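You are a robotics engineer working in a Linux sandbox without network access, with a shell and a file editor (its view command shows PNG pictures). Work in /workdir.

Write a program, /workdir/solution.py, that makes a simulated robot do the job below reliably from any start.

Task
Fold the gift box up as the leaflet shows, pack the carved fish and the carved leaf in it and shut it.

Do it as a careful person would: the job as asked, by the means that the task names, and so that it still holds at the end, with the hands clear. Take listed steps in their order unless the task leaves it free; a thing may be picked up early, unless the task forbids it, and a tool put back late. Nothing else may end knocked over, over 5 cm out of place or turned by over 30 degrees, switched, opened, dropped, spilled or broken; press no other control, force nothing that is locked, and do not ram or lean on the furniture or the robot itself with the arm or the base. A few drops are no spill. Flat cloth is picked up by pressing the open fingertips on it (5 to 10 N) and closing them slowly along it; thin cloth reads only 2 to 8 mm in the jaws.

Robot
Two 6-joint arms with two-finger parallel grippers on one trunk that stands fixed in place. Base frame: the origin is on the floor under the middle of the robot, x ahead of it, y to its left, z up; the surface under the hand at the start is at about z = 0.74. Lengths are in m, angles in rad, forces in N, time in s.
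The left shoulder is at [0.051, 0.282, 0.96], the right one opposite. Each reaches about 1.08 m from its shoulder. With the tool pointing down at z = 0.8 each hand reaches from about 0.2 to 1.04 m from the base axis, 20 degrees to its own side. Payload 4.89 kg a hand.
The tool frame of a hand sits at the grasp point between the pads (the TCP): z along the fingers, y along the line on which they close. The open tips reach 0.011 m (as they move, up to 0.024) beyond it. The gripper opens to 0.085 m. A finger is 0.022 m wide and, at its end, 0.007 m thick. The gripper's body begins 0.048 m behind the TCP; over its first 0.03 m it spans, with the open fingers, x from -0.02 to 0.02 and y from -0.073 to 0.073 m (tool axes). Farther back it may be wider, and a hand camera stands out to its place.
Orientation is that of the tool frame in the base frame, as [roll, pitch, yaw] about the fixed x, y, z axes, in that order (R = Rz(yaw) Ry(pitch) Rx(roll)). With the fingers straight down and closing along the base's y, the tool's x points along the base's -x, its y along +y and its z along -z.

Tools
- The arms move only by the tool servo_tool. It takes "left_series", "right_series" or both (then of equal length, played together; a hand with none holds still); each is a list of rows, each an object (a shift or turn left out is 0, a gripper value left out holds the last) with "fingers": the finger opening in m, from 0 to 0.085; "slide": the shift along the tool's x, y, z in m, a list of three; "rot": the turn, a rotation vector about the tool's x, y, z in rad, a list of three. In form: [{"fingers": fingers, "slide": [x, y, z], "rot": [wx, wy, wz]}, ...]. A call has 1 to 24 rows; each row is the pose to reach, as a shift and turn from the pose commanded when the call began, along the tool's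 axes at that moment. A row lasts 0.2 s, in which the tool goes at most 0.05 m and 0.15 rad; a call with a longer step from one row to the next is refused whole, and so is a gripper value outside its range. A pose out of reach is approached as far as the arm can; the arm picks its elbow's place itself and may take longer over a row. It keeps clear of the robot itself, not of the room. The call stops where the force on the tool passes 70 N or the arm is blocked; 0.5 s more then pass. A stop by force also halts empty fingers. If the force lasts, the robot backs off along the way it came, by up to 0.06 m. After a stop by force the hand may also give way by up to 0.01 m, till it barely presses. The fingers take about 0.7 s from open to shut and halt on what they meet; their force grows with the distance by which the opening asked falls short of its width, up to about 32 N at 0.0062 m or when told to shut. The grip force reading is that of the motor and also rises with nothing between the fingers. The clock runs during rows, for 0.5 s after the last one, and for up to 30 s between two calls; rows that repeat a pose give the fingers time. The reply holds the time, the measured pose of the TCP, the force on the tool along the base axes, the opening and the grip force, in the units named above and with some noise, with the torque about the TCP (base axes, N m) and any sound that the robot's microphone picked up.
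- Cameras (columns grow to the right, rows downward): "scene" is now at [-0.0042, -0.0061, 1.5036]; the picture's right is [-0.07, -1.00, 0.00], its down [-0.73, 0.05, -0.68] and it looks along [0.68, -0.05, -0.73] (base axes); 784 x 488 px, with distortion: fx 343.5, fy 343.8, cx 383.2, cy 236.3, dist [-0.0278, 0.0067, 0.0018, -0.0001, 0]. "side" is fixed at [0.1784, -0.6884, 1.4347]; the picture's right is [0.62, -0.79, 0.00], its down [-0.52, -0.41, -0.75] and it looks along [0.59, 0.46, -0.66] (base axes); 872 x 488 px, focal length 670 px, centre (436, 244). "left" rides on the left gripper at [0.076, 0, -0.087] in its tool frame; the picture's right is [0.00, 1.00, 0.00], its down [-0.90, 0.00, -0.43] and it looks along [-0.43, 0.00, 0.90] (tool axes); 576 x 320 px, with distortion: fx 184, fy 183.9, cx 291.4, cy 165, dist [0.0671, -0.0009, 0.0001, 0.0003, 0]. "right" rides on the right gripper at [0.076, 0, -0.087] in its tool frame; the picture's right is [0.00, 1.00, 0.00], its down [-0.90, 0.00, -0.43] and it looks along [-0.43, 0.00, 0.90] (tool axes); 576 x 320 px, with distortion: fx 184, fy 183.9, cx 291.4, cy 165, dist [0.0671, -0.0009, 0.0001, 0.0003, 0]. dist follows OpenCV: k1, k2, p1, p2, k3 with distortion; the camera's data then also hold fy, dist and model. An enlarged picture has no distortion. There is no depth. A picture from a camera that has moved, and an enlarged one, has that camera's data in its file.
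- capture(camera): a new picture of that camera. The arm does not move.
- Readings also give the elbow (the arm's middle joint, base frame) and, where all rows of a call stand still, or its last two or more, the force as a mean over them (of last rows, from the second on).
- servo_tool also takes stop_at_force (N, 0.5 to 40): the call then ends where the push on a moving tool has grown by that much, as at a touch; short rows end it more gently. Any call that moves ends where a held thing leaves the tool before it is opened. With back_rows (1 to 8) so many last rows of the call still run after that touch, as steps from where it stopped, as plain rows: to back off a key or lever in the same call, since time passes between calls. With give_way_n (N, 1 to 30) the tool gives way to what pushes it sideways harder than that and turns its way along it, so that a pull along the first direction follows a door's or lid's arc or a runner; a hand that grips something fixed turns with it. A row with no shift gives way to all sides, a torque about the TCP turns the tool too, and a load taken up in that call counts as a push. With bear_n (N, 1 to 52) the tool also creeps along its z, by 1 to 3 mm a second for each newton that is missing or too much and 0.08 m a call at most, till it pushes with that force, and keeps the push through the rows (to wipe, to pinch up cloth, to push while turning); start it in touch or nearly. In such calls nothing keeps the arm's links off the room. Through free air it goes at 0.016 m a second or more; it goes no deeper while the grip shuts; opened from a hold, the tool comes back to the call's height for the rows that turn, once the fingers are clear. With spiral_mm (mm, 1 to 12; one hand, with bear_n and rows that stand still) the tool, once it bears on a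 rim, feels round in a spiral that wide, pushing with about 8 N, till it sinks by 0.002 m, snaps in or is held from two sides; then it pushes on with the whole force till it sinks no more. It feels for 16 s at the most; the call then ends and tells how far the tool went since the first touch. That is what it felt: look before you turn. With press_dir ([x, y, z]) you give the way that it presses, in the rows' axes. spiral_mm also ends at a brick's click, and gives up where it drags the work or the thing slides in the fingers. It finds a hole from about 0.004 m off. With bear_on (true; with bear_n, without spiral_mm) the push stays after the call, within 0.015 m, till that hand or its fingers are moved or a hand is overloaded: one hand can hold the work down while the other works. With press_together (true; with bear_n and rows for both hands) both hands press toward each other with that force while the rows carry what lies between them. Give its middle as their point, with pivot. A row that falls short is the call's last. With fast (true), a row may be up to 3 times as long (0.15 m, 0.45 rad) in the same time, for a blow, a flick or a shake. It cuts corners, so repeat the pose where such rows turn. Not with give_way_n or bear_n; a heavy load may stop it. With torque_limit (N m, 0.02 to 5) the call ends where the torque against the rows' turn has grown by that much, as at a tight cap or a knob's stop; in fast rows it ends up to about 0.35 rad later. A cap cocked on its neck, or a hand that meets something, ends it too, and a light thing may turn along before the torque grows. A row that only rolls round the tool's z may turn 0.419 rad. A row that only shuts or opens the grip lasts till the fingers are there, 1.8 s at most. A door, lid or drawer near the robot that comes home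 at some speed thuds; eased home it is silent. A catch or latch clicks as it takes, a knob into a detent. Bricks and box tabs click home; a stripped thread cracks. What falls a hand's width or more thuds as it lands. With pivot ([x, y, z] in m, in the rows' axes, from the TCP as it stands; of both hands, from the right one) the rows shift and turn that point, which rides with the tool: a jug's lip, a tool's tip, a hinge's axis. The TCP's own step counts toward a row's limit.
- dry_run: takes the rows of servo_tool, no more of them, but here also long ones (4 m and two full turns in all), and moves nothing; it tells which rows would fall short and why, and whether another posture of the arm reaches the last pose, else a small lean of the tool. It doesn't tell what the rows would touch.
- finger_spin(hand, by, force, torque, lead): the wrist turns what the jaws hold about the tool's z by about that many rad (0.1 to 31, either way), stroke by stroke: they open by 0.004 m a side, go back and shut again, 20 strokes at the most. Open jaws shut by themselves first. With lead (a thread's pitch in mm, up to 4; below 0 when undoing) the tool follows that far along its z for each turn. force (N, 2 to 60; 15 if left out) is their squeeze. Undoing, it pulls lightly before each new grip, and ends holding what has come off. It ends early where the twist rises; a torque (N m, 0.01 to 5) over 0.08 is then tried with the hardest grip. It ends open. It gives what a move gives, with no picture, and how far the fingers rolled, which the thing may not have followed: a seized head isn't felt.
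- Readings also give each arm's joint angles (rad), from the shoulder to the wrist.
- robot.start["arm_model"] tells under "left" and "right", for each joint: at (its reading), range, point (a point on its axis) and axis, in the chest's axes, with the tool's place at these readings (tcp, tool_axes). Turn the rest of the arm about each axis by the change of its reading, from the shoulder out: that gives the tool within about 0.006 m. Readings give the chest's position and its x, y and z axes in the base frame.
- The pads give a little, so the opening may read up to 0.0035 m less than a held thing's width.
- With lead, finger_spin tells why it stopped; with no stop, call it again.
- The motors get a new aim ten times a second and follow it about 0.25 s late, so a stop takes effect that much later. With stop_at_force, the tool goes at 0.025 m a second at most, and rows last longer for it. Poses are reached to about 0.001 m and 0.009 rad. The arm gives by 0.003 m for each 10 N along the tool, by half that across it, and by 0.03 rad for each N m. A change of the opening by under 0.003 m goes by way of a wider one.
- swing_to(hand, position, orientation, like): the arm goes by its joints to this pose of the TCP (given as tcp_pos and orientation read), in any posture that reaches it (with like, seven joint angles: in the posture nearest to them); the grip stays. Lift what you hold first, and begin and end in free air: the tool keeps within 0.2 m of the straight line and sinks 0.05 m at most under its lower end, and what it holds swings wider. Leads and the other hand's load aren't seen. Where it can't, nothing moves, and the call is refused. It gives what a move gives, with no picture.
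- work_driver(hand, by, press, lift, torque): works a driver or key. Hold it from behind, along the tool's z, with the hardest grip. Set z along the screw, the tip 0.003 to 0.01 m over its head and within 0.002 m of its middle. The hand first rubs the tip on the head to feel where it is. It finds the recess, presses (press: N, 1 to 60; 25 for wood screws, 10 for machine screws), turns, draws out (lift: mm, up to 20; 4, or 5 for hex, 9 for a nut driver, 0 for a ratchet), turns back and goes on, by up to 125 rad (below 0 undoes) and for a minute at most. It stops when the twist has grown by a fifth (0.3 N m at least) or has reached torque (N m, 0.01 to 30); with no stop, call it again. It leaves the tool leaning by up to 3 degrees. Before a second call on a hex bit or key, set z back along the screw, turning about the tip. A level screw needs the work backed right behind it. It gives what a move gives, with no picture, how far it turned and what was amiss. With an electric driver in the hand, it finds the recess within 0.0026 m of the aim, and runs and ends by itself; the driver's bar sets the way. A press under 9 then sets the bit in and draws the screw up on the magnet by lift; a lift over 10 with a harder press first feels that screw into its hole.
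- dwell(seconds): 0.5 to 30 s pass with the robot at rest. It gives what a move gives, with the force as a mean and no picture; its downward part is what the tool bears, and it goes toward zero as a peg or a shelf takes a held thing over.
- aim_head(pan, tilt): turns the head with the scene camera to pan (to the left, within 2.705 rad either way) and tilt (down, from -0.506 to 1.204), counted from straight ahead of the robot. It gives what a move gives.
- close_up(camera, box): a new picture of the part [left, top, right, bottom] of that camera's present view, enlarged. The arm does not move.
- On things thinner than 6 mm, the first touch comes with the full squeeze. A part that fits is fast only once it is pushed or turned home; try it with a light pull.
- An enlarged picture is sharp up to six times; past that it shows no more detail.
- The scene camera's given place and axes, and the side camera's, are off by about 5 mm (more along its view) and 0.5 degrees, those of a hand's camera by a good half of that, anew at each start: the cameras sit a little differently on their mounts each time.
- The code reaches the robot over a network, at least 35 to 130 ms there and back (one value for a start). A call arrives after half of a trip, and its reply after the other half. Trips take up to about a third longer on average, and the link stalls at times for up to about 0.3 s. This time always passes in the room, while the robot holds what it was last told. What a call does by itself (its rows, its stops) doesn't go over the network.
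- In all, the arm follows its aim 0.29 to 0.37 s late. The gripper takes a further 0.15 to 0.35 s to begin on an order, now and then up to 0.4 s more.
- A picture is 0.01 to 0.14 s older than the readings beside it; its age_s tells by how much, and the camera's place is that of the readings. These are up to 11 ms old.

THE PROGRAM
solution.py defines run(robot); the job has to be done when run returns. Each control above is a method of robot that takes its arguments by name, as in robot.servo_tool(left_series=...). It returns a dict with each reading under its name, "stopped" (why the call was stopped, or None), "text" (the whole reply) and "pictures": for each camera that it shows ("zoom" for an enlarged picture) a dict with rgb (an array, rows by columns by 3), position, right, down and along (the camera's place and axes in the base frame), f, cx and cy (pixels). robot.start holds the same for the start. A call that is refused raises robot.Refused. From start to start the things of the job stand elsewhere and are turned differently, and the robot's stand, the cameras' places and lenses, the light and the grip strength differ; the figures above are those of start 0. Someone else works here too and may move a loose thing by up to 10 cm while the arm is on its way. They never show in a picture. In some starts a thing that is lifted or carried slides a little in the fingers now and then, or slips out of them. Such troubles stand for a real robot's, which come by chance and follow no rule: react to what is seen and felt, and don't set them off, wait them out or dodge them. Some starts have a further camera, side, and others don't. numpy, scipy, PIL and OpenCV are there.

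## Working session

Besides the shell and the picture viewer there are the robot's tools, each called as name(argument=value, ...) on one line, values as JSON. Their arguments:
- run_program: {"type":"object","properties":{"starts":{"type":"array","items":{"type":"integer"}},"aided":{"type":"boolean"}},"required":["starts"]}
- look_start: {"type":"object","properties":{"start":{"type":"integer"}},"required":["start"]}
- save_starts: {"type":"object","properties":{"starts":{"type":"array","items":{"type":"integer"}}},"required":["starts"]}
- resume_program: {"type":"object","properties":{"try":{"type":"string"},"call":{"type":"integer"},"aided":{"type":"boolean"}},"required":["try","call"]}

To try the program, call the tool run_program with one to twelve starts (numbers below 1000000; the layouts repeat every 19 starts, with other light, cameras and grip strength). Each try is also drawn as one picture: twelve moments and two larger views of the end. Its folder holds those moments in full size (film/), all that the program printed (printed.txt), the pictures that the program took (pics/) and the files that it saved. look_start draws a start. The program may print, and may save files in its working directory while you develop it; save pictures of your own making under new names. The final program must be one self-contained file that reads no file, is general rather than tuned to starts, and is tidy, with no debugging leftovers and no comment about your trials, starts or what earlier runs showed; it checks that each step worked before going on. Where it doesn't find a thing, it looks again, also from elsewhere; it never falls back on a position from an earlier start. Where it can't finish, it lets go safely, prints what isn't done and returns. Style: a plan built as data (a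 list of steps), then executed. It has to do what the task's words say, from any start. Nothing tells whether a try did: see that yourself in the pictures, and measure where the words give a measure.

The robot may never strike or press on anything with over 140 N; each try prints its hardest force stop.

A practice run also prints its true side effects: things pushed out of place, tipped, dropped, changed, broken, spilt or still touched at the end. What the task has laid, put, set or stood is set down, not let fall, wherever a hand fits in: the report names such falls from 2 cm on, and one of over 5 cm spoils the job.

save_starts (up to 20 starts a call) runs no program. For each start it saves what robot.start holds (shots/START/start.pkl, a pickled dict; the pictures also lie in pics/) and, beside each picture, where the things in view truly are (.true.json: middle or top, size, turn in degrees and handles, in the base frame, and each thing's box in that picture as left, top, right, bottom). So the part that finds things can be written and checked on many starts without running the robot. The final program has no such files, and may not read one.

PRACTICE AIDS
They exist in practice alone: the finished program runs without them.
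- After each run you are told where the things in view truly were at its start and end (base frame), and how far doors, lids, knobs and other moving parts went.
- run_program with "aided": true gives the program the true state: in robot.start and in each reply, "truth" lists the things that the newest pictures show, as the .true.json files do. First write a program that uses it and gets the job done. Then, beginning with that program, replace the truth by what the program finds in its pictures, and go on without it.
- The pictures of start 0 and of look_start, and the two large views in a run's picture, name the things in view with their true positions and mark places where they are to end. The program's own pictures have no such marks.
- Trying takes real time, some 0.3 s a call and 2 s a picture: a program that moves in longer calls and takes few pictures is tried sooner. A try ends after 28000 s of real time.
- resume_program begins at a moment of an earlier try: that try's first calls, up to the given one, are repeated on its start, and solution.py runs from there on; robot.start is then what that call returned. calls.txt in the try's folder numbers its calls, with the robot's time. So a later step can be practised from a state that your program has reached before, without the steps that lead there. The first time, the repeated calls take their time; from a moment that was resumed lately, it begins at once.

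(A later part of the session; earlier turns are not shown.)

```bash
cd /workdir && ls && wc -l src/*.py && cat build.py && cat mkstate.py
```

```text
L
S
arm2.py
bak
build.py
col.py
dev_head.py
dev_tail.py
devlib.py
e1.py
e2.py
e_lid_flatten.bak
ed.py
faults.py
geo0.py
kin.py
lib.py
margins.py
mkstate.py
mont.py
pics
probe_tail.py
r1.py
reach.py
rect.py
routes.pkl
runs
shots
sim.py
solution.py
src
start0
t1.py
t10.py
t11.py
t12.py
t13.py
t14.py
t15.py
t16.py
t2.py
t3.py
t4.py
t5.py
t6.py
t7.py
t8.py
t9.py
tr.py
  211 src/a_base.py
  252 src/b_see.py
  201 src/c_place.py
  213 src/d_fold.py
  132 src/e_lid.py
  256 src/f_pack.py
  148 src/g_shut.py
   76 src/z_main.py
 1489 total
"""build.py final | build.py dev [LAST] | build.py res RUN FIRST [LAST]   (env LOOK=0 drops truth pictures)"""
import sys,glob,base64,pickle,os
parts=[open(f).read() for f in sorted(glob.glob('src/*.py'))]
m=sys.argv[1]
if m=='final':
    text=''.join(l for l in ''.join(parts).splitlines(True) if not l.lstrip().startswith('note(')); assert 'note(' not in text
    open('solution.py','w').write(text); compile(text,'s','exec'); sys.exit()
state='';first=0;last=None
if m=='dev' and len(sys.argv)>2: last=int(sys.argv[2])
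if m=='res':
    run=glob.glob(f'runs/{sys.argv[2]}*')[0]; first=int(sys.argv[3]); last=int(sys.argv[4]) if len(sys.argv)>4 else None
    b=open(f'{run}/state{int(os.environ.get("ST",first)):02d}.pkl','rb').read(); state=base64.b64encode(b).decode(); print('resume',run,'call',pickle.loads(b)['n'])
cfg=f'STATE={state!r}\nFIRST={first}\nLAST={last}\nLOOK={os.environ.get("LOOK","1")}\n'
open('solution.py','w').write(parts[0]+cfg+open('dev_head.py').read()+''.join(parts[1:])+(f"FAULTS={os.environ['FAULTS']}\n"+open('faults.py').read() if 'FAULTS' in os.environ else '')+open('dev_tail.py').read())
compile(open('solution.py').read(),'s','exec')
"""state for packing from a final-build run: mkstate.py RUN CALL ZOOMPIC"""
from lib import *
import sys
run,call,zp=sys.argv[1:]; P=f'runs/{run}/pics/'; e=Eyes(None)
v=View(e,'scene',load(P+'002_scene.png')); box=e.fit([v],e.search(v,{},np.array([720,-100,TABLE_Z]),500,range(0,360,5))[1],{},(6,3,2))[0]
V=lambda fs:[View(e,f.split('_')[-1][:-4].replace('zoom','scene'),load(f)) for f in fs]; F=sorted(glob.glob(P+'*.png')); F=[f for f in F if f[len(P):][:3]>'002']
box=e.fit(V(F[:3]),box,{},(20,10,5,3,3))[0]; t=Table(v,box); home,L=e.fit(V(F[3:10]),t.route(box)[-1],{},(20,10,5,3,3)); print(L)
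st=pickle.load(open('runs/050_start63/state13.pkl','rb')); box,L=e.fit(V([P+zp+'_zoom.png']),home,st['job']['folds'],(20,10,5,3)); print(L,box.origin,box.yaw)
st.update(n=int(call),box=(box.origin,box.yaw),home=(home.origin,home.yaw),table=(t.frame.origin,t.frame.yaw),mounts=e.mounts,hues=e.table_hues)
pickle.dump(st,open(f'runs/{run}/state13.pkl','wb'))
```

```bash
cd /workdir && cat src/f_pack.py
```

```text
# ---------------------------------------------------------------- packing

def oval(middle, length, width, sharpness):
    along = np.cos(np.linspace(0, np.pi, 13))
    return [(middle + length / 2 * x, s * width / 2 * (1 - x * x) ** sharpness) for x in along for s in (-1, 1)]


CARVINGS = {"fish": [oval(11, 86, 41, 0.5), [(-28, 7), (-55, 17), (-55, -17), (-28, -7)]],
            "leaf": [oval(8, 93, 50, 0.8), [(-35, 3), (-54, 3), (-54, -3), (-35, -3)]]}
ON_EDGE = [oval(0, 110, 20, 0.15)]      # either carving, where it has fallen so
WAIST = 10.0            # half the height of a carving
BOARD = 9.0
SLANT = 30.0            # the carvings are too long to lie square in the box

Grip = namedtuple("Grip", "along width play")       # play is the room on either side while the jaws are open
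MIDDLE = {"fish": Grip(8, 41, 8), "leaf": Grip(8, 50, 8)}
ENDS = {"fish": [Grip(28, 41, 4), Grip(-12, 40, 4), Grip(-33, 26, 5), Grip(42, 37, 5)],
        "leaf": [Grip(28, 48, 4), Grip(-12, 48, 4), Grip(-49, 6, 7)]}


def placed(shape, frame):
    return [frame.world(np.pad(piece, ((0, 0), (0, 1)))) for piece in shape]


def carving_at(name, frame):
    return placed(CARVINGS[name], frame)


def lookalikes(job):
    """The box's raised panels and the table's woodwork, which may pass for a carving."""
    return [*map(job.box.world, slabs(job.folds)[1:]), *job.table.woodwork()]


def see_carving(view, name, middle, radius, sureness, hidden=(), shape=None):
    """The frame of the carving on the level of middle, or None where it does not show so surely."""
    masks = [mask & ~view.covered(hidden) for mask in view.carving[name]]

    def pattern(yaw):
        return placed(shape or CARVINGS[name], Frame((0, 0, 0), yaw))

    def spot(chart, yaws):
        shown = [2 * ndimage.grey_closing(chart.of(view, mask), int(4 / chart.cell) + 2) - 1 for mask in masks]
        matches = [chart.match(values, pattern, yaws, int(np.ceil(8 / chart.cell))) for values in shown]
        return max(matches, key=lambda match: match[0])
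    rough = spot(Chart(middle, radius, 4), range(0, 360, 10))[1]
    score, frame = spot(Chart(rough.origin, 90, 1.2), [rough.yaw + half + a for half in (0, 180) for a in range(-10, 11, 2)])
    note(None, f'see {name} {score:.2f} {frame.origin} {wrap(frame.yaw):.0f} {"edge" if shape else ""}')
    return frame if score > sureness else None


def facing_robot(yaw):
    """Of the two headings along yaw, the one that the wrist has most room about."""
    return 165 + wrap(2 * (yaw - 165)) / 2


def look_down(job, hand, frame, height=145.0):
    """A picture from the hand, with its camera straight above the frame or as nearly as the arm reaches."""
    heading = facing_robot(frame.yaw)
    offset = frame.origin[:2] - 55 * np.array([cos(heading), sin(heading)]) - SHOULDER[hand]
    x, y = SHOULDER[hand] + offset * min(1, REACH / np.linalg.norm(offset))
    job.arms.travel({hand: tip_pose((x, y, TABLE_Z + height), pointing_down(heading), FULL_GAP)}, 140, settle=1)
    return job.eyes.look(hand)


def inspect(job, hand, name, frame):
    """The frame of the carving as the hand sees it from right above, or None where it is not."""
    for _ in range(3):
        last, frame = frame, see_carving(look_down(job, hand, frame), name, frame.origin, 200, 0.66)
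        if frame is None or np.linalg.norm(frame.origin - last.origin) < 25:
            return frame


def sightings(job, hand, name):
    """Where the carving may be: as seen from the head, then from the hand over the box and over the table."""
    box, level, s = job.box, BOARD + WAIST, SIGN[hand]
    view = job.eyes.close_up(box.world([(s * x, y, 0) for x in (-130, 560) for y in (-OVERHANG_Y, 400)]))
    hidden = lookalikes(job)
    for _ in range(3):
        frame = see_carving(view, name, box.world((s * 215, 230, level)), 350, 0.4, hidden)
        if frame:
            yield frame
            hidden += carving_at(name, frame)
    for x, y in ((0, 0), (280, 30), (280, 220)):
        place = box.shifted((s * x, y, level))
        view = look_down(job, hand, Frame(place.origin, 180), 190)
        frame = see_carving(view, name, place.origin, 260, 0.45, lookalikes(job))
        if frame:
            yield frame


def lay_flat(job, hand, name, near):
    """If the carving stands on its edge there, tip it over toward the side with more room and give its new frame."""
    arms, view = job.arms, job.eyes.newest[hand]
    frame = see_carving(view, name, near.origin + WAIST * EZ, 120, 0.75, lookalikes(job), ON_EDGE)
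    if frame is None:
        return None
    line, room = Frame((*frame.origin[:2], TABLE_Z), facing_robot(frame.yaw)), room_around(job, view, name, frame)
    s = max((-1, 1), key=lambda s: room(line.world([(u, s * v, 0) for u, v in mirrored([(PAD_HALF, -38), (30, 48)])])))

    def at(across, z):
        return line.pose((0, s * across, z), pointing_down(0))
    arms.move(hand, [at(-25, 100), at(-25, 66)], settle=2)
    require(not arms.feel(hand, [at(-25, 33)], 5, step=5), f"there is no room for a finger beside the {name}")
    arms.feel(hand, [at(-17, 33), at(3, 42), at(14, 42)], 8)
    note(job, 'tipped', hand)
    lift_off(job, hand)
    return inspect(job, hand, name, line.shifted((0, s * 30, BOARD + WAIST)))


def find_carving(job, hand, name):
    for sighting in sightings(job, hand, name):
        in_reach = np.linalg.norm(sighting.origin[:2] - SHOULDER[hand]) < REACH + 60
        if in_reach and SIGN[hand] * job.box.local(sighting.origin)[0] > -SIDE_X:
            frame = inspect(job, hand, name, sighting) or lay_flat(job, hand, name, sighting)
            if frame:
                return frame
    raise StepFailed(f"the {name} is not seen")


def touch_down(job, hand, height):
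    """Lower the hand until it touches, slowly once its tips are under that height; give their height."""
    arms = job.arms

    def at(z):
        return raised(arms.aim[hand], TABLE_Z + z - arms.tip(hand)[2])
    if not arms.feel(hand, [at(height)], 5, step=5):
        arms.feel(hand, [at(-2)], 3, step=1.5)
    return arms.tip(hand)[2] - TABLE_Z


def pick(job, hand, name, frame, grip):
    """Grip the carving with the fingertips just above what it lies on."""
    arms, gap = job.arms, grip.width + 2 * grip.play
    jaws = Frame((*frame.world((grip.along, 0, 0))[:2], TABLE_Z), facing_robot(frame.yaw))
    arms.move(hand, [jaws.pose((0, 0, z), pointing_down(0), gap) for z in (90, 56)], settle=1)
    touch_down(job, hand, 16)
    arms.move(hand, [raised(arms.aim[hand], 2 + tip_reach(grip.width) - tip_reach(gap))])
    arms.set_gap(hand, 0, settle=3)
    note(job, f'gripped {grip}', hand)
    if abs(arms.gap(hand) - grip.width) > 5:
        arms.set_gap(hand, max(gap - 4, arms.gap(hand) + 4), settle=2)
        lift_off(job, hand)
        raise StepFailed(f"the {name} is not in the jaws")


def fingers_at(frame, grip):
    """Points on the outline of the open fingers where they come down beside a carving."""
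    outline = [(0, 2), (-PAD_HALF, PAD_THICK), (PAD_HALF, PAD_THICK), (-7, 13), (0, 13), (7, 13)]
    return frame.world([(grip.along + u, s * (grip.width / 2 + grip.play + v), 0) for s in (-1, 1) for u, v in outline])


def room_around(job, view, name, frame):
    """A function that tells how far points keep from everything but this carving."""
    chart = Chart(frame.origin, 170, 2)
    free = chart.covered(placed([INSIDE], job.box))
    if chart.read(free, frame.origin[None]) > 0.5:
        free &= ~chart.covered(map(job.box.world, job.packed))
    else:
        own = ndimage.binary_dilation(chart.covered(carving_at(name, frame)), iterations=2)
        free = ndimage.binary_closing(own | (chart.of(view, view.table | view.grey) > 0.5), np.ones((3, 3)))
        free &= job.table.frame.local(chart.points)[..., 1] > 0
    room = chart.distances(~free)
    return lambda points: chart.read(room, points).min()


def set_apart(job, hand, name, frame, grip, room):
    """Take the carving in this grip to the nearest place where the fingers fit beside its middle; give that place."""
    arms = job.arms

    def ease(place):
        least = min(room(fingers_at(place, MIDDLE[name])), *map(room, carving_at(name, place)), 6)
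        return least - np.linalg.norm(place.origin - frame.origin) / 20
    place = max((frame.shifted((u, v, 0)) for u in range(-50, 51, 5) for v in range(-50, 51, 5)), key=ease)
    pick(job, hand, name, frame, grip)
    lifted = raised(arms.aim[hand], BOARD + 5)
    way = [lifted, lifted._replace(p=lifted.p + place.origin - frame.origin)]
    arms.move(hand, way, step=10, settle=1, carrying=True)
    touch_down(job, hand, 16)
    arms.set_gap(hand, arms.gap(hand) + 9, settle=2)
    return place


def make_room(job, hand, name, frame):
    """Move the tray or the carving until the fingers fit beside the carving's middle; give its frame and that grip."""
    s, wide, narrow = SIGN[hand], MIDDLE[name], MIDDLE[name]._replace(play=4)
    aside = job.home.shifted((-s * 35, 0, 0))
    for _ in range(3):
        room = room_around(job, job.eyes.newest[hand], name, frame)
        note(job, f'room {[round(float(room(fingers_at(frame, grip)))) for grip in (wide, narrow, *ENDS[name])]}')
        grip = max((wide, narrow, *ENDS[name]), key=lambda grip: min(room(fingers_at(frame, grip)), 1))
        beyond_side = s * job.box.local(fingers_at(frame, wide))[:, 0] - SIDE_X
        if beyond_side.mean() > 0 and beyond_side.min() < 4 and not stands_at(job, aside):
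            slide_tray(job, OTHER[hand], aside)
        elif grip in (wide, narrow):
            return frame, grip
        else:
            frame = set_apart(job, hand, name, frame, grip, room)
        frame = inspect(job, hand, name, frame)
        require(frame, f"the {name} is no longer where it lay")
    return frame, narrow


def place_for(job, name, x, yaw):
    """The carving's frame in the box, aslant and nearest to yaw, with room in front of it for the lid's flap."""
    frame = Frame(job.box.world((x, 0, CARD + WAIST)), yaw + wrap(2 * (job.box.yaw + 90 - SLANT - yaw)) / 2)
    ys = job.box.local(np.concatenate(carving_at(name, frame)))[:, 1]
    return Frame(job.box.world((x, 5 - (ys.min() + ys.max()) / 2, CARD + WAIST)), frame.yaw)


def stow(job, hand, name, frame, x):
    """Carry the carving in over the side, see how it lies in the jaws, and set it down; give its place."""
    arms, width, picked = job.arms, job.arms.gap(hand), job.arms.aim[hand]
    beside, over = (job.box.pose((across, 0, 68), pointing_down(-90 - SLANT), width)._replace(gap=0)
                    for across in (np.clip(job.box.local(picked.p)[0], -200, 200), x))
    way = [raised(picked, over.p[2] - picked.p[2]), beside, over]
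    arms.move(hand, way, step=30, settle=1, carrying=True)
    require(arms.gap(hand) > width - 15, f"the {name} slipped out of the jaws")
    locate(job)
    swing = over.R @ picked.R.T
    held = Frame(over.p + swing @ (frame.origin - picked.p), frame.yaw + np.degrees(np.arctan2(swing[1, 0], swing[0, 0])))
    held = see_carving(job.eyes.look(hand), name, arms.tip(hand) + (0, 0, WAIST - 3), 90, 0.65) or held
    place = place_for(job, name, x, held.yaw)
    swing = turn(EZ, place.yaw - held.yaw)
    above = Pose(np.append((place.origin + swing @ (over.p - held.origin))[:2], over.p[2]), swing @ over.R, 0)
    note(job, f'carried {(above.p - over.p) @ job.box.R}', hand)
    arms.move(hand, [above], step=15, settle=1, carrying=True)
    blocked = touch_down(job, hand, 14) > 24 and arms.gap(hand) > width - 15
    note(job, 'down', hand)
    if blocked:
        arms.move(hand, [above] + way[::-1], step=30, settle=1, carrying=True)
        touch_down(job, hand, 24)
    arms.set_gap(hand, width + 9, settle=2)
    lift_off(job, hand)
    require(not blocked, f"the {name} does not go into the box")
    return place


def is_packed(job, name, frame, x):
    outline = job.box.local(np.concatenate(carving_at(name, frame)))
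    note(job, f'packed? {outline.min(axis=0)} {outline.max(axis=0)}')
    return (abs(outline[:, 0]).max() < 83 and -57 < outline[:, 1].min() and outline[:, 1].max() < 64
            and abs(job.box.local(frame.origin)[0] - x) < 12)


def pack(job, hand, name, x):
    park(job)
    locate(job)
    frame = find_carving(job, hand, name)
    if not is_packed(job, name, frame, x):
        frame, grip = make_room(job, hand, name, frame)
        pick(job, hand, name, frame, grip)
        frame = inspect(job, hand, name, stow(job, hand, name, frame, x))
        require(frame and is_packed(job, name, frame, x), f"the {name} does not lie in its place in the box")
    job.packed += map(job.box.local, carving_at(name, frame))
```

```bash
cd /workdir && cat src/a_base.py src/b_see.py
```

```text
"""Fold the gift box as its leaflet shows, pack the carved fish and leaf, and shut it.

Lengths are in mm and angles in degrees; they are converted where the robot is called.
The box frame has its origin on the table under the middle of the box's floor, with x
toward its right side, y toward its lid and z up.
"""
import re
from collections import Counter, namedtuple
from contextlib import suppress
from itertools import takewhile

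import cv2
import numpy as np
from scipy import ndimage, optimize, stats
from scipy.spatial.transform import Rotation

EX, EY, EZ = np.eye(3)
HANDS = ("left", "right")
SIGN = {"left": -1, "right": 1}
OTHER = {"left": "right", "right": "left"}

TABLE_Z = 740.0
PAD_HALF = 11.0         # half the width of a fingertip
PAD_THICK = 7.0
FULL_GAP = 85.0

Pose = namedtuple("Pose", "p R gap")


class StepFailed(Exception):
    """A step did not have the result that it should have."""


def require(condition, trouble):
    if not condition:
        raise StepFailed(trouble)


# ---------------------------------------------------------------- geometry

def unit(v):
    return np.asarray(v, float) / np.linalg.norm(v)


def turn(axis, degrees):
    return Rotation.from_rotvec(unit(axis) * np.radians(degrees)).as_matrix()


def sin(degrees):
    return np.sin(np.radians(degrees))


def cos(degrees):
    return np.cos(np.radians(degrees))


def wrap(degrees):
    return (degrees + 180) % 360 - 180


def span(first, last, step):
    """Evenly spaced values from first to last, at most step apart."""
    return np.linspace(first, last, int(np.ceil(abs(last - first) / step)) + 1)


def pointing_down(heading):
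    """Tool axes with the fingers straight down and the hand camera toward heading."""
    return turn(EZ, heading) @ np.diag([1.0, -1.0, -1.0])


def tip_reach(gap):
    """How far the fingertips stand beyond the TCP; they swing on links as they open."""
    return np.sqrt(57.5 ** 2 - (gap / 2 - 5.7) ** 2) - 33.1


def tip_pose(point, R, gap=0.0, corner=(0.0, 0.0)):
    """The pose that puts a point of the fingertips' end plane (tool x, y) at point."""
    return Pose(np.asarray(point, float) - R @ [corner[0], corner[1], tip_reach(gap)], R, gap)


def raised(pose, by):
    return pose._replace(p=pose.p + by * EZ)


class Frame:
    """An upright frame: a place and a turn about the vertical."""

    def __init__(self, origin, yaw):
        self.origin, self.yaw, self.R = np.array(origin, float), float(yaw), turn(EZ, yaw)

    def world(self, points):
        return self.origin + np.asarray(points, float) @ self.R.T

    def local(self, points):
        return (np.asarray(points, float) - self.origin) @ self.R

    def shifted(self, by):
        return Frame(self.world(by), self.yaw)

    def pose(self, point, R, gap=0.0, corner=(0.0, 0.0)):
        return tip_pose(self.world(point), self.R @ R, gap, corner)


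# ---------------------------------------------------------------- arms

class Arms:
    """Plays absolute poses through servo_tool and keeps the newest readings."""

    def __init__(self, robot):
        self.robot = robot
        self.reply = robot.start
        self.heard = ""
        self.aim = {hand: self.measured(hand) for hand in HANDS}

    def measured(self, hand):
        R = Rotation.from_euler("xyz", self.reply[hand + "_orientation"]).as_matrix()
        return Pose(1000 * np.array(self.reply[hand + "_tcp_pos"]), R, min(self.gap(hand), FULL_GAP))

    def gap(self, hand):
        return 1000 * self.reply[hand + "_finger_gap"]

    def tip(self, hand, corner=(0.0, 0.0)):
        pose = self.measured(hand)
        return pose.p + pose.R @ [corner[0], corner[1], tip_reach(pose.gap)]

    def force(self, hand):
        return np.array(self.reply.get(hand + "_mean force", self.reply[hand + "_wrist_force"]))

    def move(self, hand, poses, **options):
        self.move_both({hand: poses}, **options)

    def move_both(self, paths, step=40.0, settle=0, carrying=False):
        """Go through the poses, at most step mm a row, then stand still for settle rows."""
        rows = self._rows(paths, step)
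        rows += rows[-1:] * settle
        while rows:
            count = int(np.ceil(len(rows) / np.ceil(len(rows) / 24)))
            stop = self._play(rows[:count])
            if not stop:
                rows = rows[count:]
            elif "left the tool" in stop and not carrying:      # card sliding out of a loose pinch
                done = min(int(re.search(r"row (\d+)", stop).group(1)), len(rows) - 1)
                rows = self._rows({hand: [row[hand] for row in rows[done:]] for hand in paths}, step)
            else:
                raise StepFailed("a move ended early: " + stop)

    def feel(self, hand, poses, newtons, step=3.0):
        """Go slowly through the poses; tell whether the hand was stopped on the way."""
        return bool(self._play(self._rows({hand: poses}, step), stop_at_force=newtons))

    def _play(self, rows, **options):
        series = {hand + "_series": [self._relative(hand, row[hand]) for row in rows] for hand in rows[0]}
        self.reply = self.robot.servo_tool(**series, **options)
        self.aim.update(rows[-1])
        self.heard += self.reply["text"]
        fell_short = "out of reach" in self.reply["text"]
        if self.reply["stopped"] or fell_short:
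            for hand in HANDS:
                self.take_aim(hand)
        require(not fell_short, "a pose is out of reach")
        return self.reply["stopped"]

    def take_aim(self, hand):
        """The robot has changed its commanded pose by itself; go on from where the hand is."""
        self.aim[hand] = self.measured(hand)._replace(gap=self.aim[hand].gap)

    def press(self, hand, direction, newtons, reach=12.0):
        """Creep along direction until the hand pushes that hard; give the way that it went."""
        gone = 0.0
        for _ in range(12):
            lacking = newtons + self.force(hand) @ direction
            if abs(lacking) < 0.15 * newtons:
                return gone
            step = min(lacking / 2.8, 3.0)
            gone += step
            if gone > reach:
                break
            self.move(hand, [self.aim[hand]._replace(p=self.aim[hand].p + step * direction)], settle=2)
        raise StepFailed(f"the {hand} hand did not feel what it should press on")

    def set_gap(self, hand, gap, settle=0):
        self.move(hand, [self.aim[hand]._replace(gap=gap)], settle=settle)

    def travel(self, goals, height, **options):
        """Take the hands up until their tips are that high over the table, across, and down to their goals."""
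        def lifted(pose):
            return raised(pose, max(0, TABLE_Z + height - pose.p[2] - pose.R[2, 2] * tip_reach(pose.gap)))
        self.move_both({hand: [lifted(self.aim[hand]), lifted(goal), goal] for hand, goal in goals.items()}, **options)

    def _rows(self, paths, step):
        rows, last = [], {hand: self.aim[hand] for hand in paths}
        for i in range(max(map(len, paths.values()))):
            goal = {hand: path[min(i, len(path) - 1)] for hand, path in paths.items()}
            shift = {hand: goal[hand].p - last[hand].p for hand in paths}
            spin = {hand: Rotation.from_matrix(goal[hand].R @ last[hand].R.T).as_rotvec() for hand in paths}
            count = max(1, *(int(np.ceil(max(np.linalg.norm(shift[hand]) / step,
                                             np.linalg.norm(spin[hand]) / 0.145))) for hand in paths))
            for part in np.arange(1, count + 1) / count:
                rows.append({hand: Pose(last[hand].p + part * shift[hand],
                                        Rotation.from_rotvec(part * spin[hand]).as_matrix() @ last[hand].R,
                                        goal[hand].gap) for hand in paths})
            last = goal
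        return rows

    def _relative(self, hand, pose):
        aim = self.aim[hand]
        return {"slide": ((pose.p - aim.p) @ aim.R / 1000).tolist(),
                "rot": Rotation.from_matrix(aim.R.T @ pose.R).as_rotvec().tolist(),
                "fingers": float(np.clip(pose.gap, 0, FULL_GAP)) / 1000}


# ---------------------------------------------------------------- the shape of the box

CARD, MID = 3.0, 1.5    # thickness of the card and height of its creases
SIDE_X, WALL_Y, EAR_Y, WING_X, BLANK_X = 86.5, 66.5, 63.3, 82.3, 131.8
WALL, LID = 45.0, 123.0
OVERHANG_Y = 92.0       # from the table's edge to the middle of the box while it is folded

Panel = namedtuple("Panel", "parent way outline")       # the outline begins on the crease


def strip(y0, x0, y1, x1):
    return [(x0, y0), (x1, y1), (-x1, y1), (-x0, y0)]


INSIDE = strip(-58, 85, 62, 85)     # the floor between the raised walls
PANELS = {
    "floor": Panel(None, EY, strip(-WALL_Y, SIDE_X, WALL_Y, SIDE_X)),
    "front wall": Panel("floor", -EY, strip(-WALL_Y, 88, -111.6, 88)),
    "wall top": Panel("front wall", -EY, strip(-111.6, 84, -118.4, 84)),
    "inner wall": Panel("wall top", -EY, strip(-118.4, 81.5, -161.6, 81.5)),
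    "back wall": Panel("floor", EY, strip(WALL_Y, SIDE_X, 111.5, SIDE_X)),
    "lid": Panel("back wall", EY, strip(111.5, WING_X, 234.5, WING_X)),
    "flap": Panel("lid", EY, strip(234.5, 77, 271.5, 65.5)),
}
for side, s in SIGN.items():
    for name, parent, way, outline in (
            ("side", "floor", s * EX, [(SIDE_X, -EAR_Y), (BLANK_X, -EAR_Y), (BLANK_X, EAR_Y), (SIDE_X, EAR_Y)]),
            ("front ear", side + " side", -EY, [(90, -EAR_Y), (130, -EAR_Y), (130, -101), (120, -121.3), (90, -121.3)]),
            ("back ear", side + " side", EY, [(90, EAR_Y), (130, EAR_Y), (130, 96), (120, 115), (90, 115)]),
            ("tab", "inner wall", -EY, [(31, -161.6), (31, -164.6), (65, -164.6), (65, -161.6)]),
            ("wing", "lid", s * EX, [(WING_X, 118.5), (97, 125), (107, 137.5), (119.3, 159), (119.3, 214), (WING_X, 228)])):
        PANELS[f"{side} {name}"] = Panel(parent, way, [(s * x, y) for x, y in outline])


def creases(name):
    """The creases between a panel and the floor, each named after the panel that it carries."""
    return [name] + creases(PANELS[name].parent) if PANELS[name].parent else []


def slabs(folds):
    """The corners of every panel in the box frame when the creases are bent by these angles."""
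    result = []
    for name, panel in PANELS.items():
        corners = np.array([(x, y, z) for x, y in panel.outline for z in (0, CARD)], float)
        for crease in creases(name):
            pivot = (*PANELS[crease].outline[0], MID)
            corners = (corners - pivot) @ turn(np.cross(PANELS[crease].way, EZ), folds.get(crease, 0)).T + pivot
        result.append(corners)
    return result


def painted(shape, point_sets):
    """A mask of the convex hulls of these sets of (column, row) points."""
    mask = np.zeros(shape, np.uint8)
    for points in point_sets:
        cv2.fillConvexPoly(mask, cv2.convexHull(np.round(16 * points).astype(np.int32)), 1, shift=4)
    return mask


def sampled(image, pixels):
    return ndimage.map_coordinates(image.astype(np.float32), [pixels[..., 1], pixels[..., 0]], order=1)


# ---------------------------------------------------------------- seeing

MOUNT_DOUBT = {"scene": (4, 4, 6, 0.4, 0.4, 0.4), "left": (2, 2, 3, 0.2, 0.2, 0.2), "right": (2, 2, 3, 0.2, 0.2, 0.2)}
TABLE_HUES = np.array([-22.0, -11.0, 490.0])        # of the green top in white light


class View:
    """A picture. Its hues, red and blue, are in per cent against green and counted from the table's."""

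    def __init__(self, eyes, camera, picture):
        self.eyes, self.camera, self.picture = eyes, camera, picture
        rgb = cv2.GaussianBlur(picture["rgb"].astype(np.float32), (0, 0), 0.8)
        logs = 100 * np.log(rgb + 4)
        hues = np.dstack([logs[..., 0] - logs[..., 1], logs[..., 2] - logs[..., 1], logs[..., 1]])
        red, blue, light = np.moveaxis(hues - TABLE_HUES, 2, 0)
        green = (abs(red + blue) < 14) & (abs(red - blue - 5) < 30) & (light > -90) & (rgb[..., 0] < 230)
        if green.mean() > 0.03:
            eyes.table_hues[camera] = np.median(hues[green], axis=0)
        red, blue, light = np.moveaxis(hues - eyes.table_hues[camera], 2, 0)
        clipped = rgb[..., 0] > 246
        red = np.where(clipped, np.maximum(red, 19 - blue), red)        # as card and pale wood would have it
        lit, warm, purple = light > -110, red - blue, red + blue
        self.red, self.light, self.shape = red, light, red.shape
        self.table = lit & ~clipped & (red < 11) & (abs(blue) < 9)
        self.grey = ~self.table & (warm < 24)
        self.card = lit & (red > 25) & (red < 55) & (blue < -8) & (purple > 8) & (purple < 30)
        pale, glaring = (light > -60) & (purple > 6) & (purple < 28), clipped & (rgb[..., 1] > 228)
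        self.carving = {        # the woods differ little from the card, so several limits are tried
            "fish": [(warm < most) & (glaring | pale & (warm > most - 24)) for most in (44, 48, 52, 56, 60, 64)],
            "leaf": [lit & (warm > 30) & (warm < 80) & (purple > least) & (purple < 58) for least in (24, 28, 32)]}

    def project(self, points, mount=None):
        """Pixels of these points; mount is the shift and turn by which the camera is off its given place."""
        lens, mount = self.picture, self.eyes.mounts[self.camera] if mount is None else mount
        seen = (points - 1000 * np.array(lens["position"])) @ np.array([lens["right"], lens["down"], lens["along"]]).T
        seen = (seen - mount[:3]) @ Rotation.from_rotvec(mount[3:], degrees=True).as_matrix()
        x, y = (np.clip(seen[..., i] / np.maximum(seen[..., 2], 1), -3, 3) for i in (0, 1))
        k1, k2, p1, p2, k3 = lens.get("dist", np.zeros(5))
        r2 = x * x + y * y
        radial = 1 + r2 * (k1 + r2 * (k2 + r2 * k3))
        u = x * radial + 2 * p1 * x * y + p2 * (r2 + 2 * x * x)
        v = y * radial + 2 * p2 * x * y + p1 * (r2 + 2 * y * y)
        return np.stack([lens["cx"] + lens["f"] * u, lens["cy"] + lens.get("fy", lens["f"]) * v], -1) - 0.5

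    def covered(self, pieces):
        return painted(self.shape, map(self.project, pieces)) > 0

    def outline(self, box, folds):
        """Silhouette points of the panels that are flat or square, and the way out of it in the picture."""
        panels = slabs(folds)
        pixels = [self.project(box.world(corners)) for corners in panels]
        points, normals = [], []
        for name, corners, at in zip(PANELS, panels, pixels):
            if any(folds.get(crease, 0) % 90 for crease in creases(name)):
                continue
            hull = cv2.convexHull(at.astype(np.float32), returnPoints=False)[:, 0]
            for a, b in zip(hull, np.roll(hull, -1)):
                count = int(np.linalg.norm(corners[b] - corners[a]) / 5)
                if count > 1 and np.linalg.norm(at[b] - at[a]) > 4:
                    points += list(np.linspace(corners[a], corners[b], count + 1)[1:-1])
                    normals += [unit((at[b] - at[a])[::-1] * (1, -1))] * (count - 1)
        points, normals = np.array(points), np.array(normals)
        free = sampled(1 - painted(self.shape, pixels), self.project(box.world(points)) + 4 * normals) > 0.9
        return points[free], normals[free]

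    def edges(self, box, folds, reach):
        """Silhouette points, their normals, and the pixels within reach at which the card ends.

        It gives way to the table's hue or, beyond the table, to something darker.
        """
        points, normals = self.outline(box, folds)
        steps = np.arange(-reach - 3, reach + 4)
        pixels = self.project(box.world(points))
        card, table, red, light = (sampled(image, pixels[:, None] + steps[:, None] * normals[:, None])
                                   for image in (self.card, self.table, self.red, self.light))
        on_table, darker = table[:, 5:] > 0.5, (light[:, :-5] - light[:, 5:] > 25) & (points[:, 1:2] < -OVERHANG_Y)
        halfway = (light[:, :-5] + light[:, 5:]) / 2
        before = np.where(on_table, red[:, 2:-3] - 18.5, light[:, 2:-3] - halfway)
        after = np.where(on_table, red[:, 3:-2] - 18.5, light[:, 3:-2] - halfway)
        crossing = (card[:, :-5] > 0.5) & (on_table | darker) & (before > 0) & (after <= 0)
        offsets = np.where(crossing, steps[2:-3] + before / np.maximum(before - after, 1e-3), np.inf)
        offset = offsets[np.arange(len(points)), abs(offsets).argmin(axis=1)]
        found = np.isfinite(offset)
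        return points[found], normals[found], pixels[found] + offset[found, None] * normals[found]

    def agreement(self, box, folds):
        """Pixels of card less pixels of table within the silhouette."""
        inside = self.covered(map(box.world, slabs(folds)))
        return int(self.card[inside].sum()) - int(self.table[inside].sum())


class Chart:
    """A square grid on a level plane; its columns run along the base's x and its rows along y."""

    def __init__(self, middle, radius, cell):
        self.cell, self.corner = cell, np.asarray(middle, float) - (radius, radius, 0)
        steps = np.arange(0, 2 * radius + cell / 2, cell)
        self.points = self.corner + np.dstack([*np.meshgrid(steps, steps), np.zeros((len(steps),) * 2)])

    def of(self, view, image):
        return sampled(image, view.project(self.points))

    def read(self, values, points):
        return sampled(values, (points - self.corner)[..., :2] / self.cell)

    def covered(self, pieces):
        return painted(self.points.shape[:2], [(piece - self.corner)[:, :2] / self.cell for piece in pieces]) > 0

    def distances(self, taken):
        """How far each cell is from the taken ones; within them it is negative."""
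        return self.cell * (ndimage.distance_transform_edt(~taken) - ndimage.distance_transform_edt(taken))

    def match(self, values, pattern, yaws, border):
        """The frame at which pattern(yaw), a list of convex pieces, best covers the positive values."""
        best = (-np.inf, None)
        for yaw in yaws:
            pieces = [piece[:, :2] / self.cell for piece in pattern(yaw)]
            half = int(max(abs(piece).max() for piece in pieces)) + border + 1
            inside = painted((2 * half + 1,) * 2, [piece + half for piece in pieces])
            stencil = 2.0 * inside - ndimage.binary_dilation(inside, iterations=border)
            scores = cv2.filter2D(values, -1, stencil / abs(stencil).sum(), borderType=cv2.BORDER_CONSTANT)
            if scores.max() > best[0]:
                best = scores.max(), Frame(self.points.reshape(-1, 3)[scores.argmax()], yaw)
        return best


class Eyes:
    """Takes the pictures, fits the box to them and learns how the cameras sit on their mounts."""

    def __init__(self, robot):
        self.robot = robot
        self.mounts = {camera: np.zeros(6) for camera in MOUNT_DOUBT}
        self.table_hues = dict.fromkeys(MOUNT_DOUBT, TABLE_HUES)
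        self.newest = {}

    def look(self, camera):
        self.newest[camera] = View(self, camera, self.robot.capture(camera=camera)["pictures"][camera])
        return self.newest[camera]

    def close_up(self, points):
        """An enlarged picture from the head that takes in these points."""
        whole = self.newest.get("scene") or self.look("scene")
        pixels, size = whole.project(np.asarray(points, float)), np.array(whole.shape[::-1])
        half = size * np.clip((np.ptp(pixels, axis=0) / size).max(), 1 / 6, 1) / 2
        middle = np.clip((pixels.min(axis=0) + pixels.max(axis=0)) / 2, half, size - half)
        reply = self.robot.close_up(camera="scene", box=[*map(float, middle - half), *map(float, middle + half)])
        return View(self, "scene", reply["pictures"]["zoom"])

    def search(self, view, folds, near, radius, yaws):
        """Where the box roughly is, by its silhouette as the camera casts it on the table; and how surely."""
        eye = 1000 * np.array(view.picture["position"]) - near

        def cast(yaw):
            turned = [corners @ turn(EZ, yaw).T for corners in slabs(folds)]
            return [eye + (corners - eye) * eye[2] / (eye[2] - corners[:, 2:]) for corners in turned]
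        chart = Chart(near, radius, 4)
        return chart.match(chart.of(view, view.card) - chart.of(view, view.table), cast, yaws, 5)

    def fit(self, views, box, folds, reaches=(16, 8, 4, 3)):
        """Fit the box to its edges in the views; give it with the length of edge, in mm, that fits in each.

        Views from several cameras also tell how these sit on their mounts.
        """
        cameras = sorted({view.camera for view in views})
        doubt = {camera: np.array(MOUNT_DOUBT[camera]) for camera in cameras} if len(cameras) > 1 else {}

        def unpack(values):
            mounts = {camera: doubt[camera] * row for camera, row in zip(doubt, values[3:].reshape(-1, 6))}
            return Frame((values[0], values[1], TABLE_Z), values[2]), mounts

        def misses(values):
            frame, mounts = unpack(values)
            return [((view.project(frame.world(points), mounts.get(view.camera)) - pixels) * normals).sum(axis=1)
                    for view, (points, normals, pixels) in zip(views, edges)]

        def costs(values, scale):
            miss = np.concatenate(misses(values))
            softened = miss / (1 + (miss / scale) ** 2) ** 0.45
            return np.concatenate([softened, (values[:3] - guess) / 30, 2 * values[3:]])
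        guess = np.array([*box.origin[:2], box.yaw])
        values = np.concatenate([guess] + [self.mounts[camera] / doubt[camera] for camera in doubt])
        for reach in reaches:
            edges = [view.edges(box, folds, reach) for view in views]
            values = optimize.least_squares(costs, values, args=(reach / 3,), max_nfev=25).x
            box, mounts = unpack(values)
            self.mounts.update(mounts)
        return box, [5 * int((abs(miss) < 1.5).sum()) for miss in misses(values)]
```

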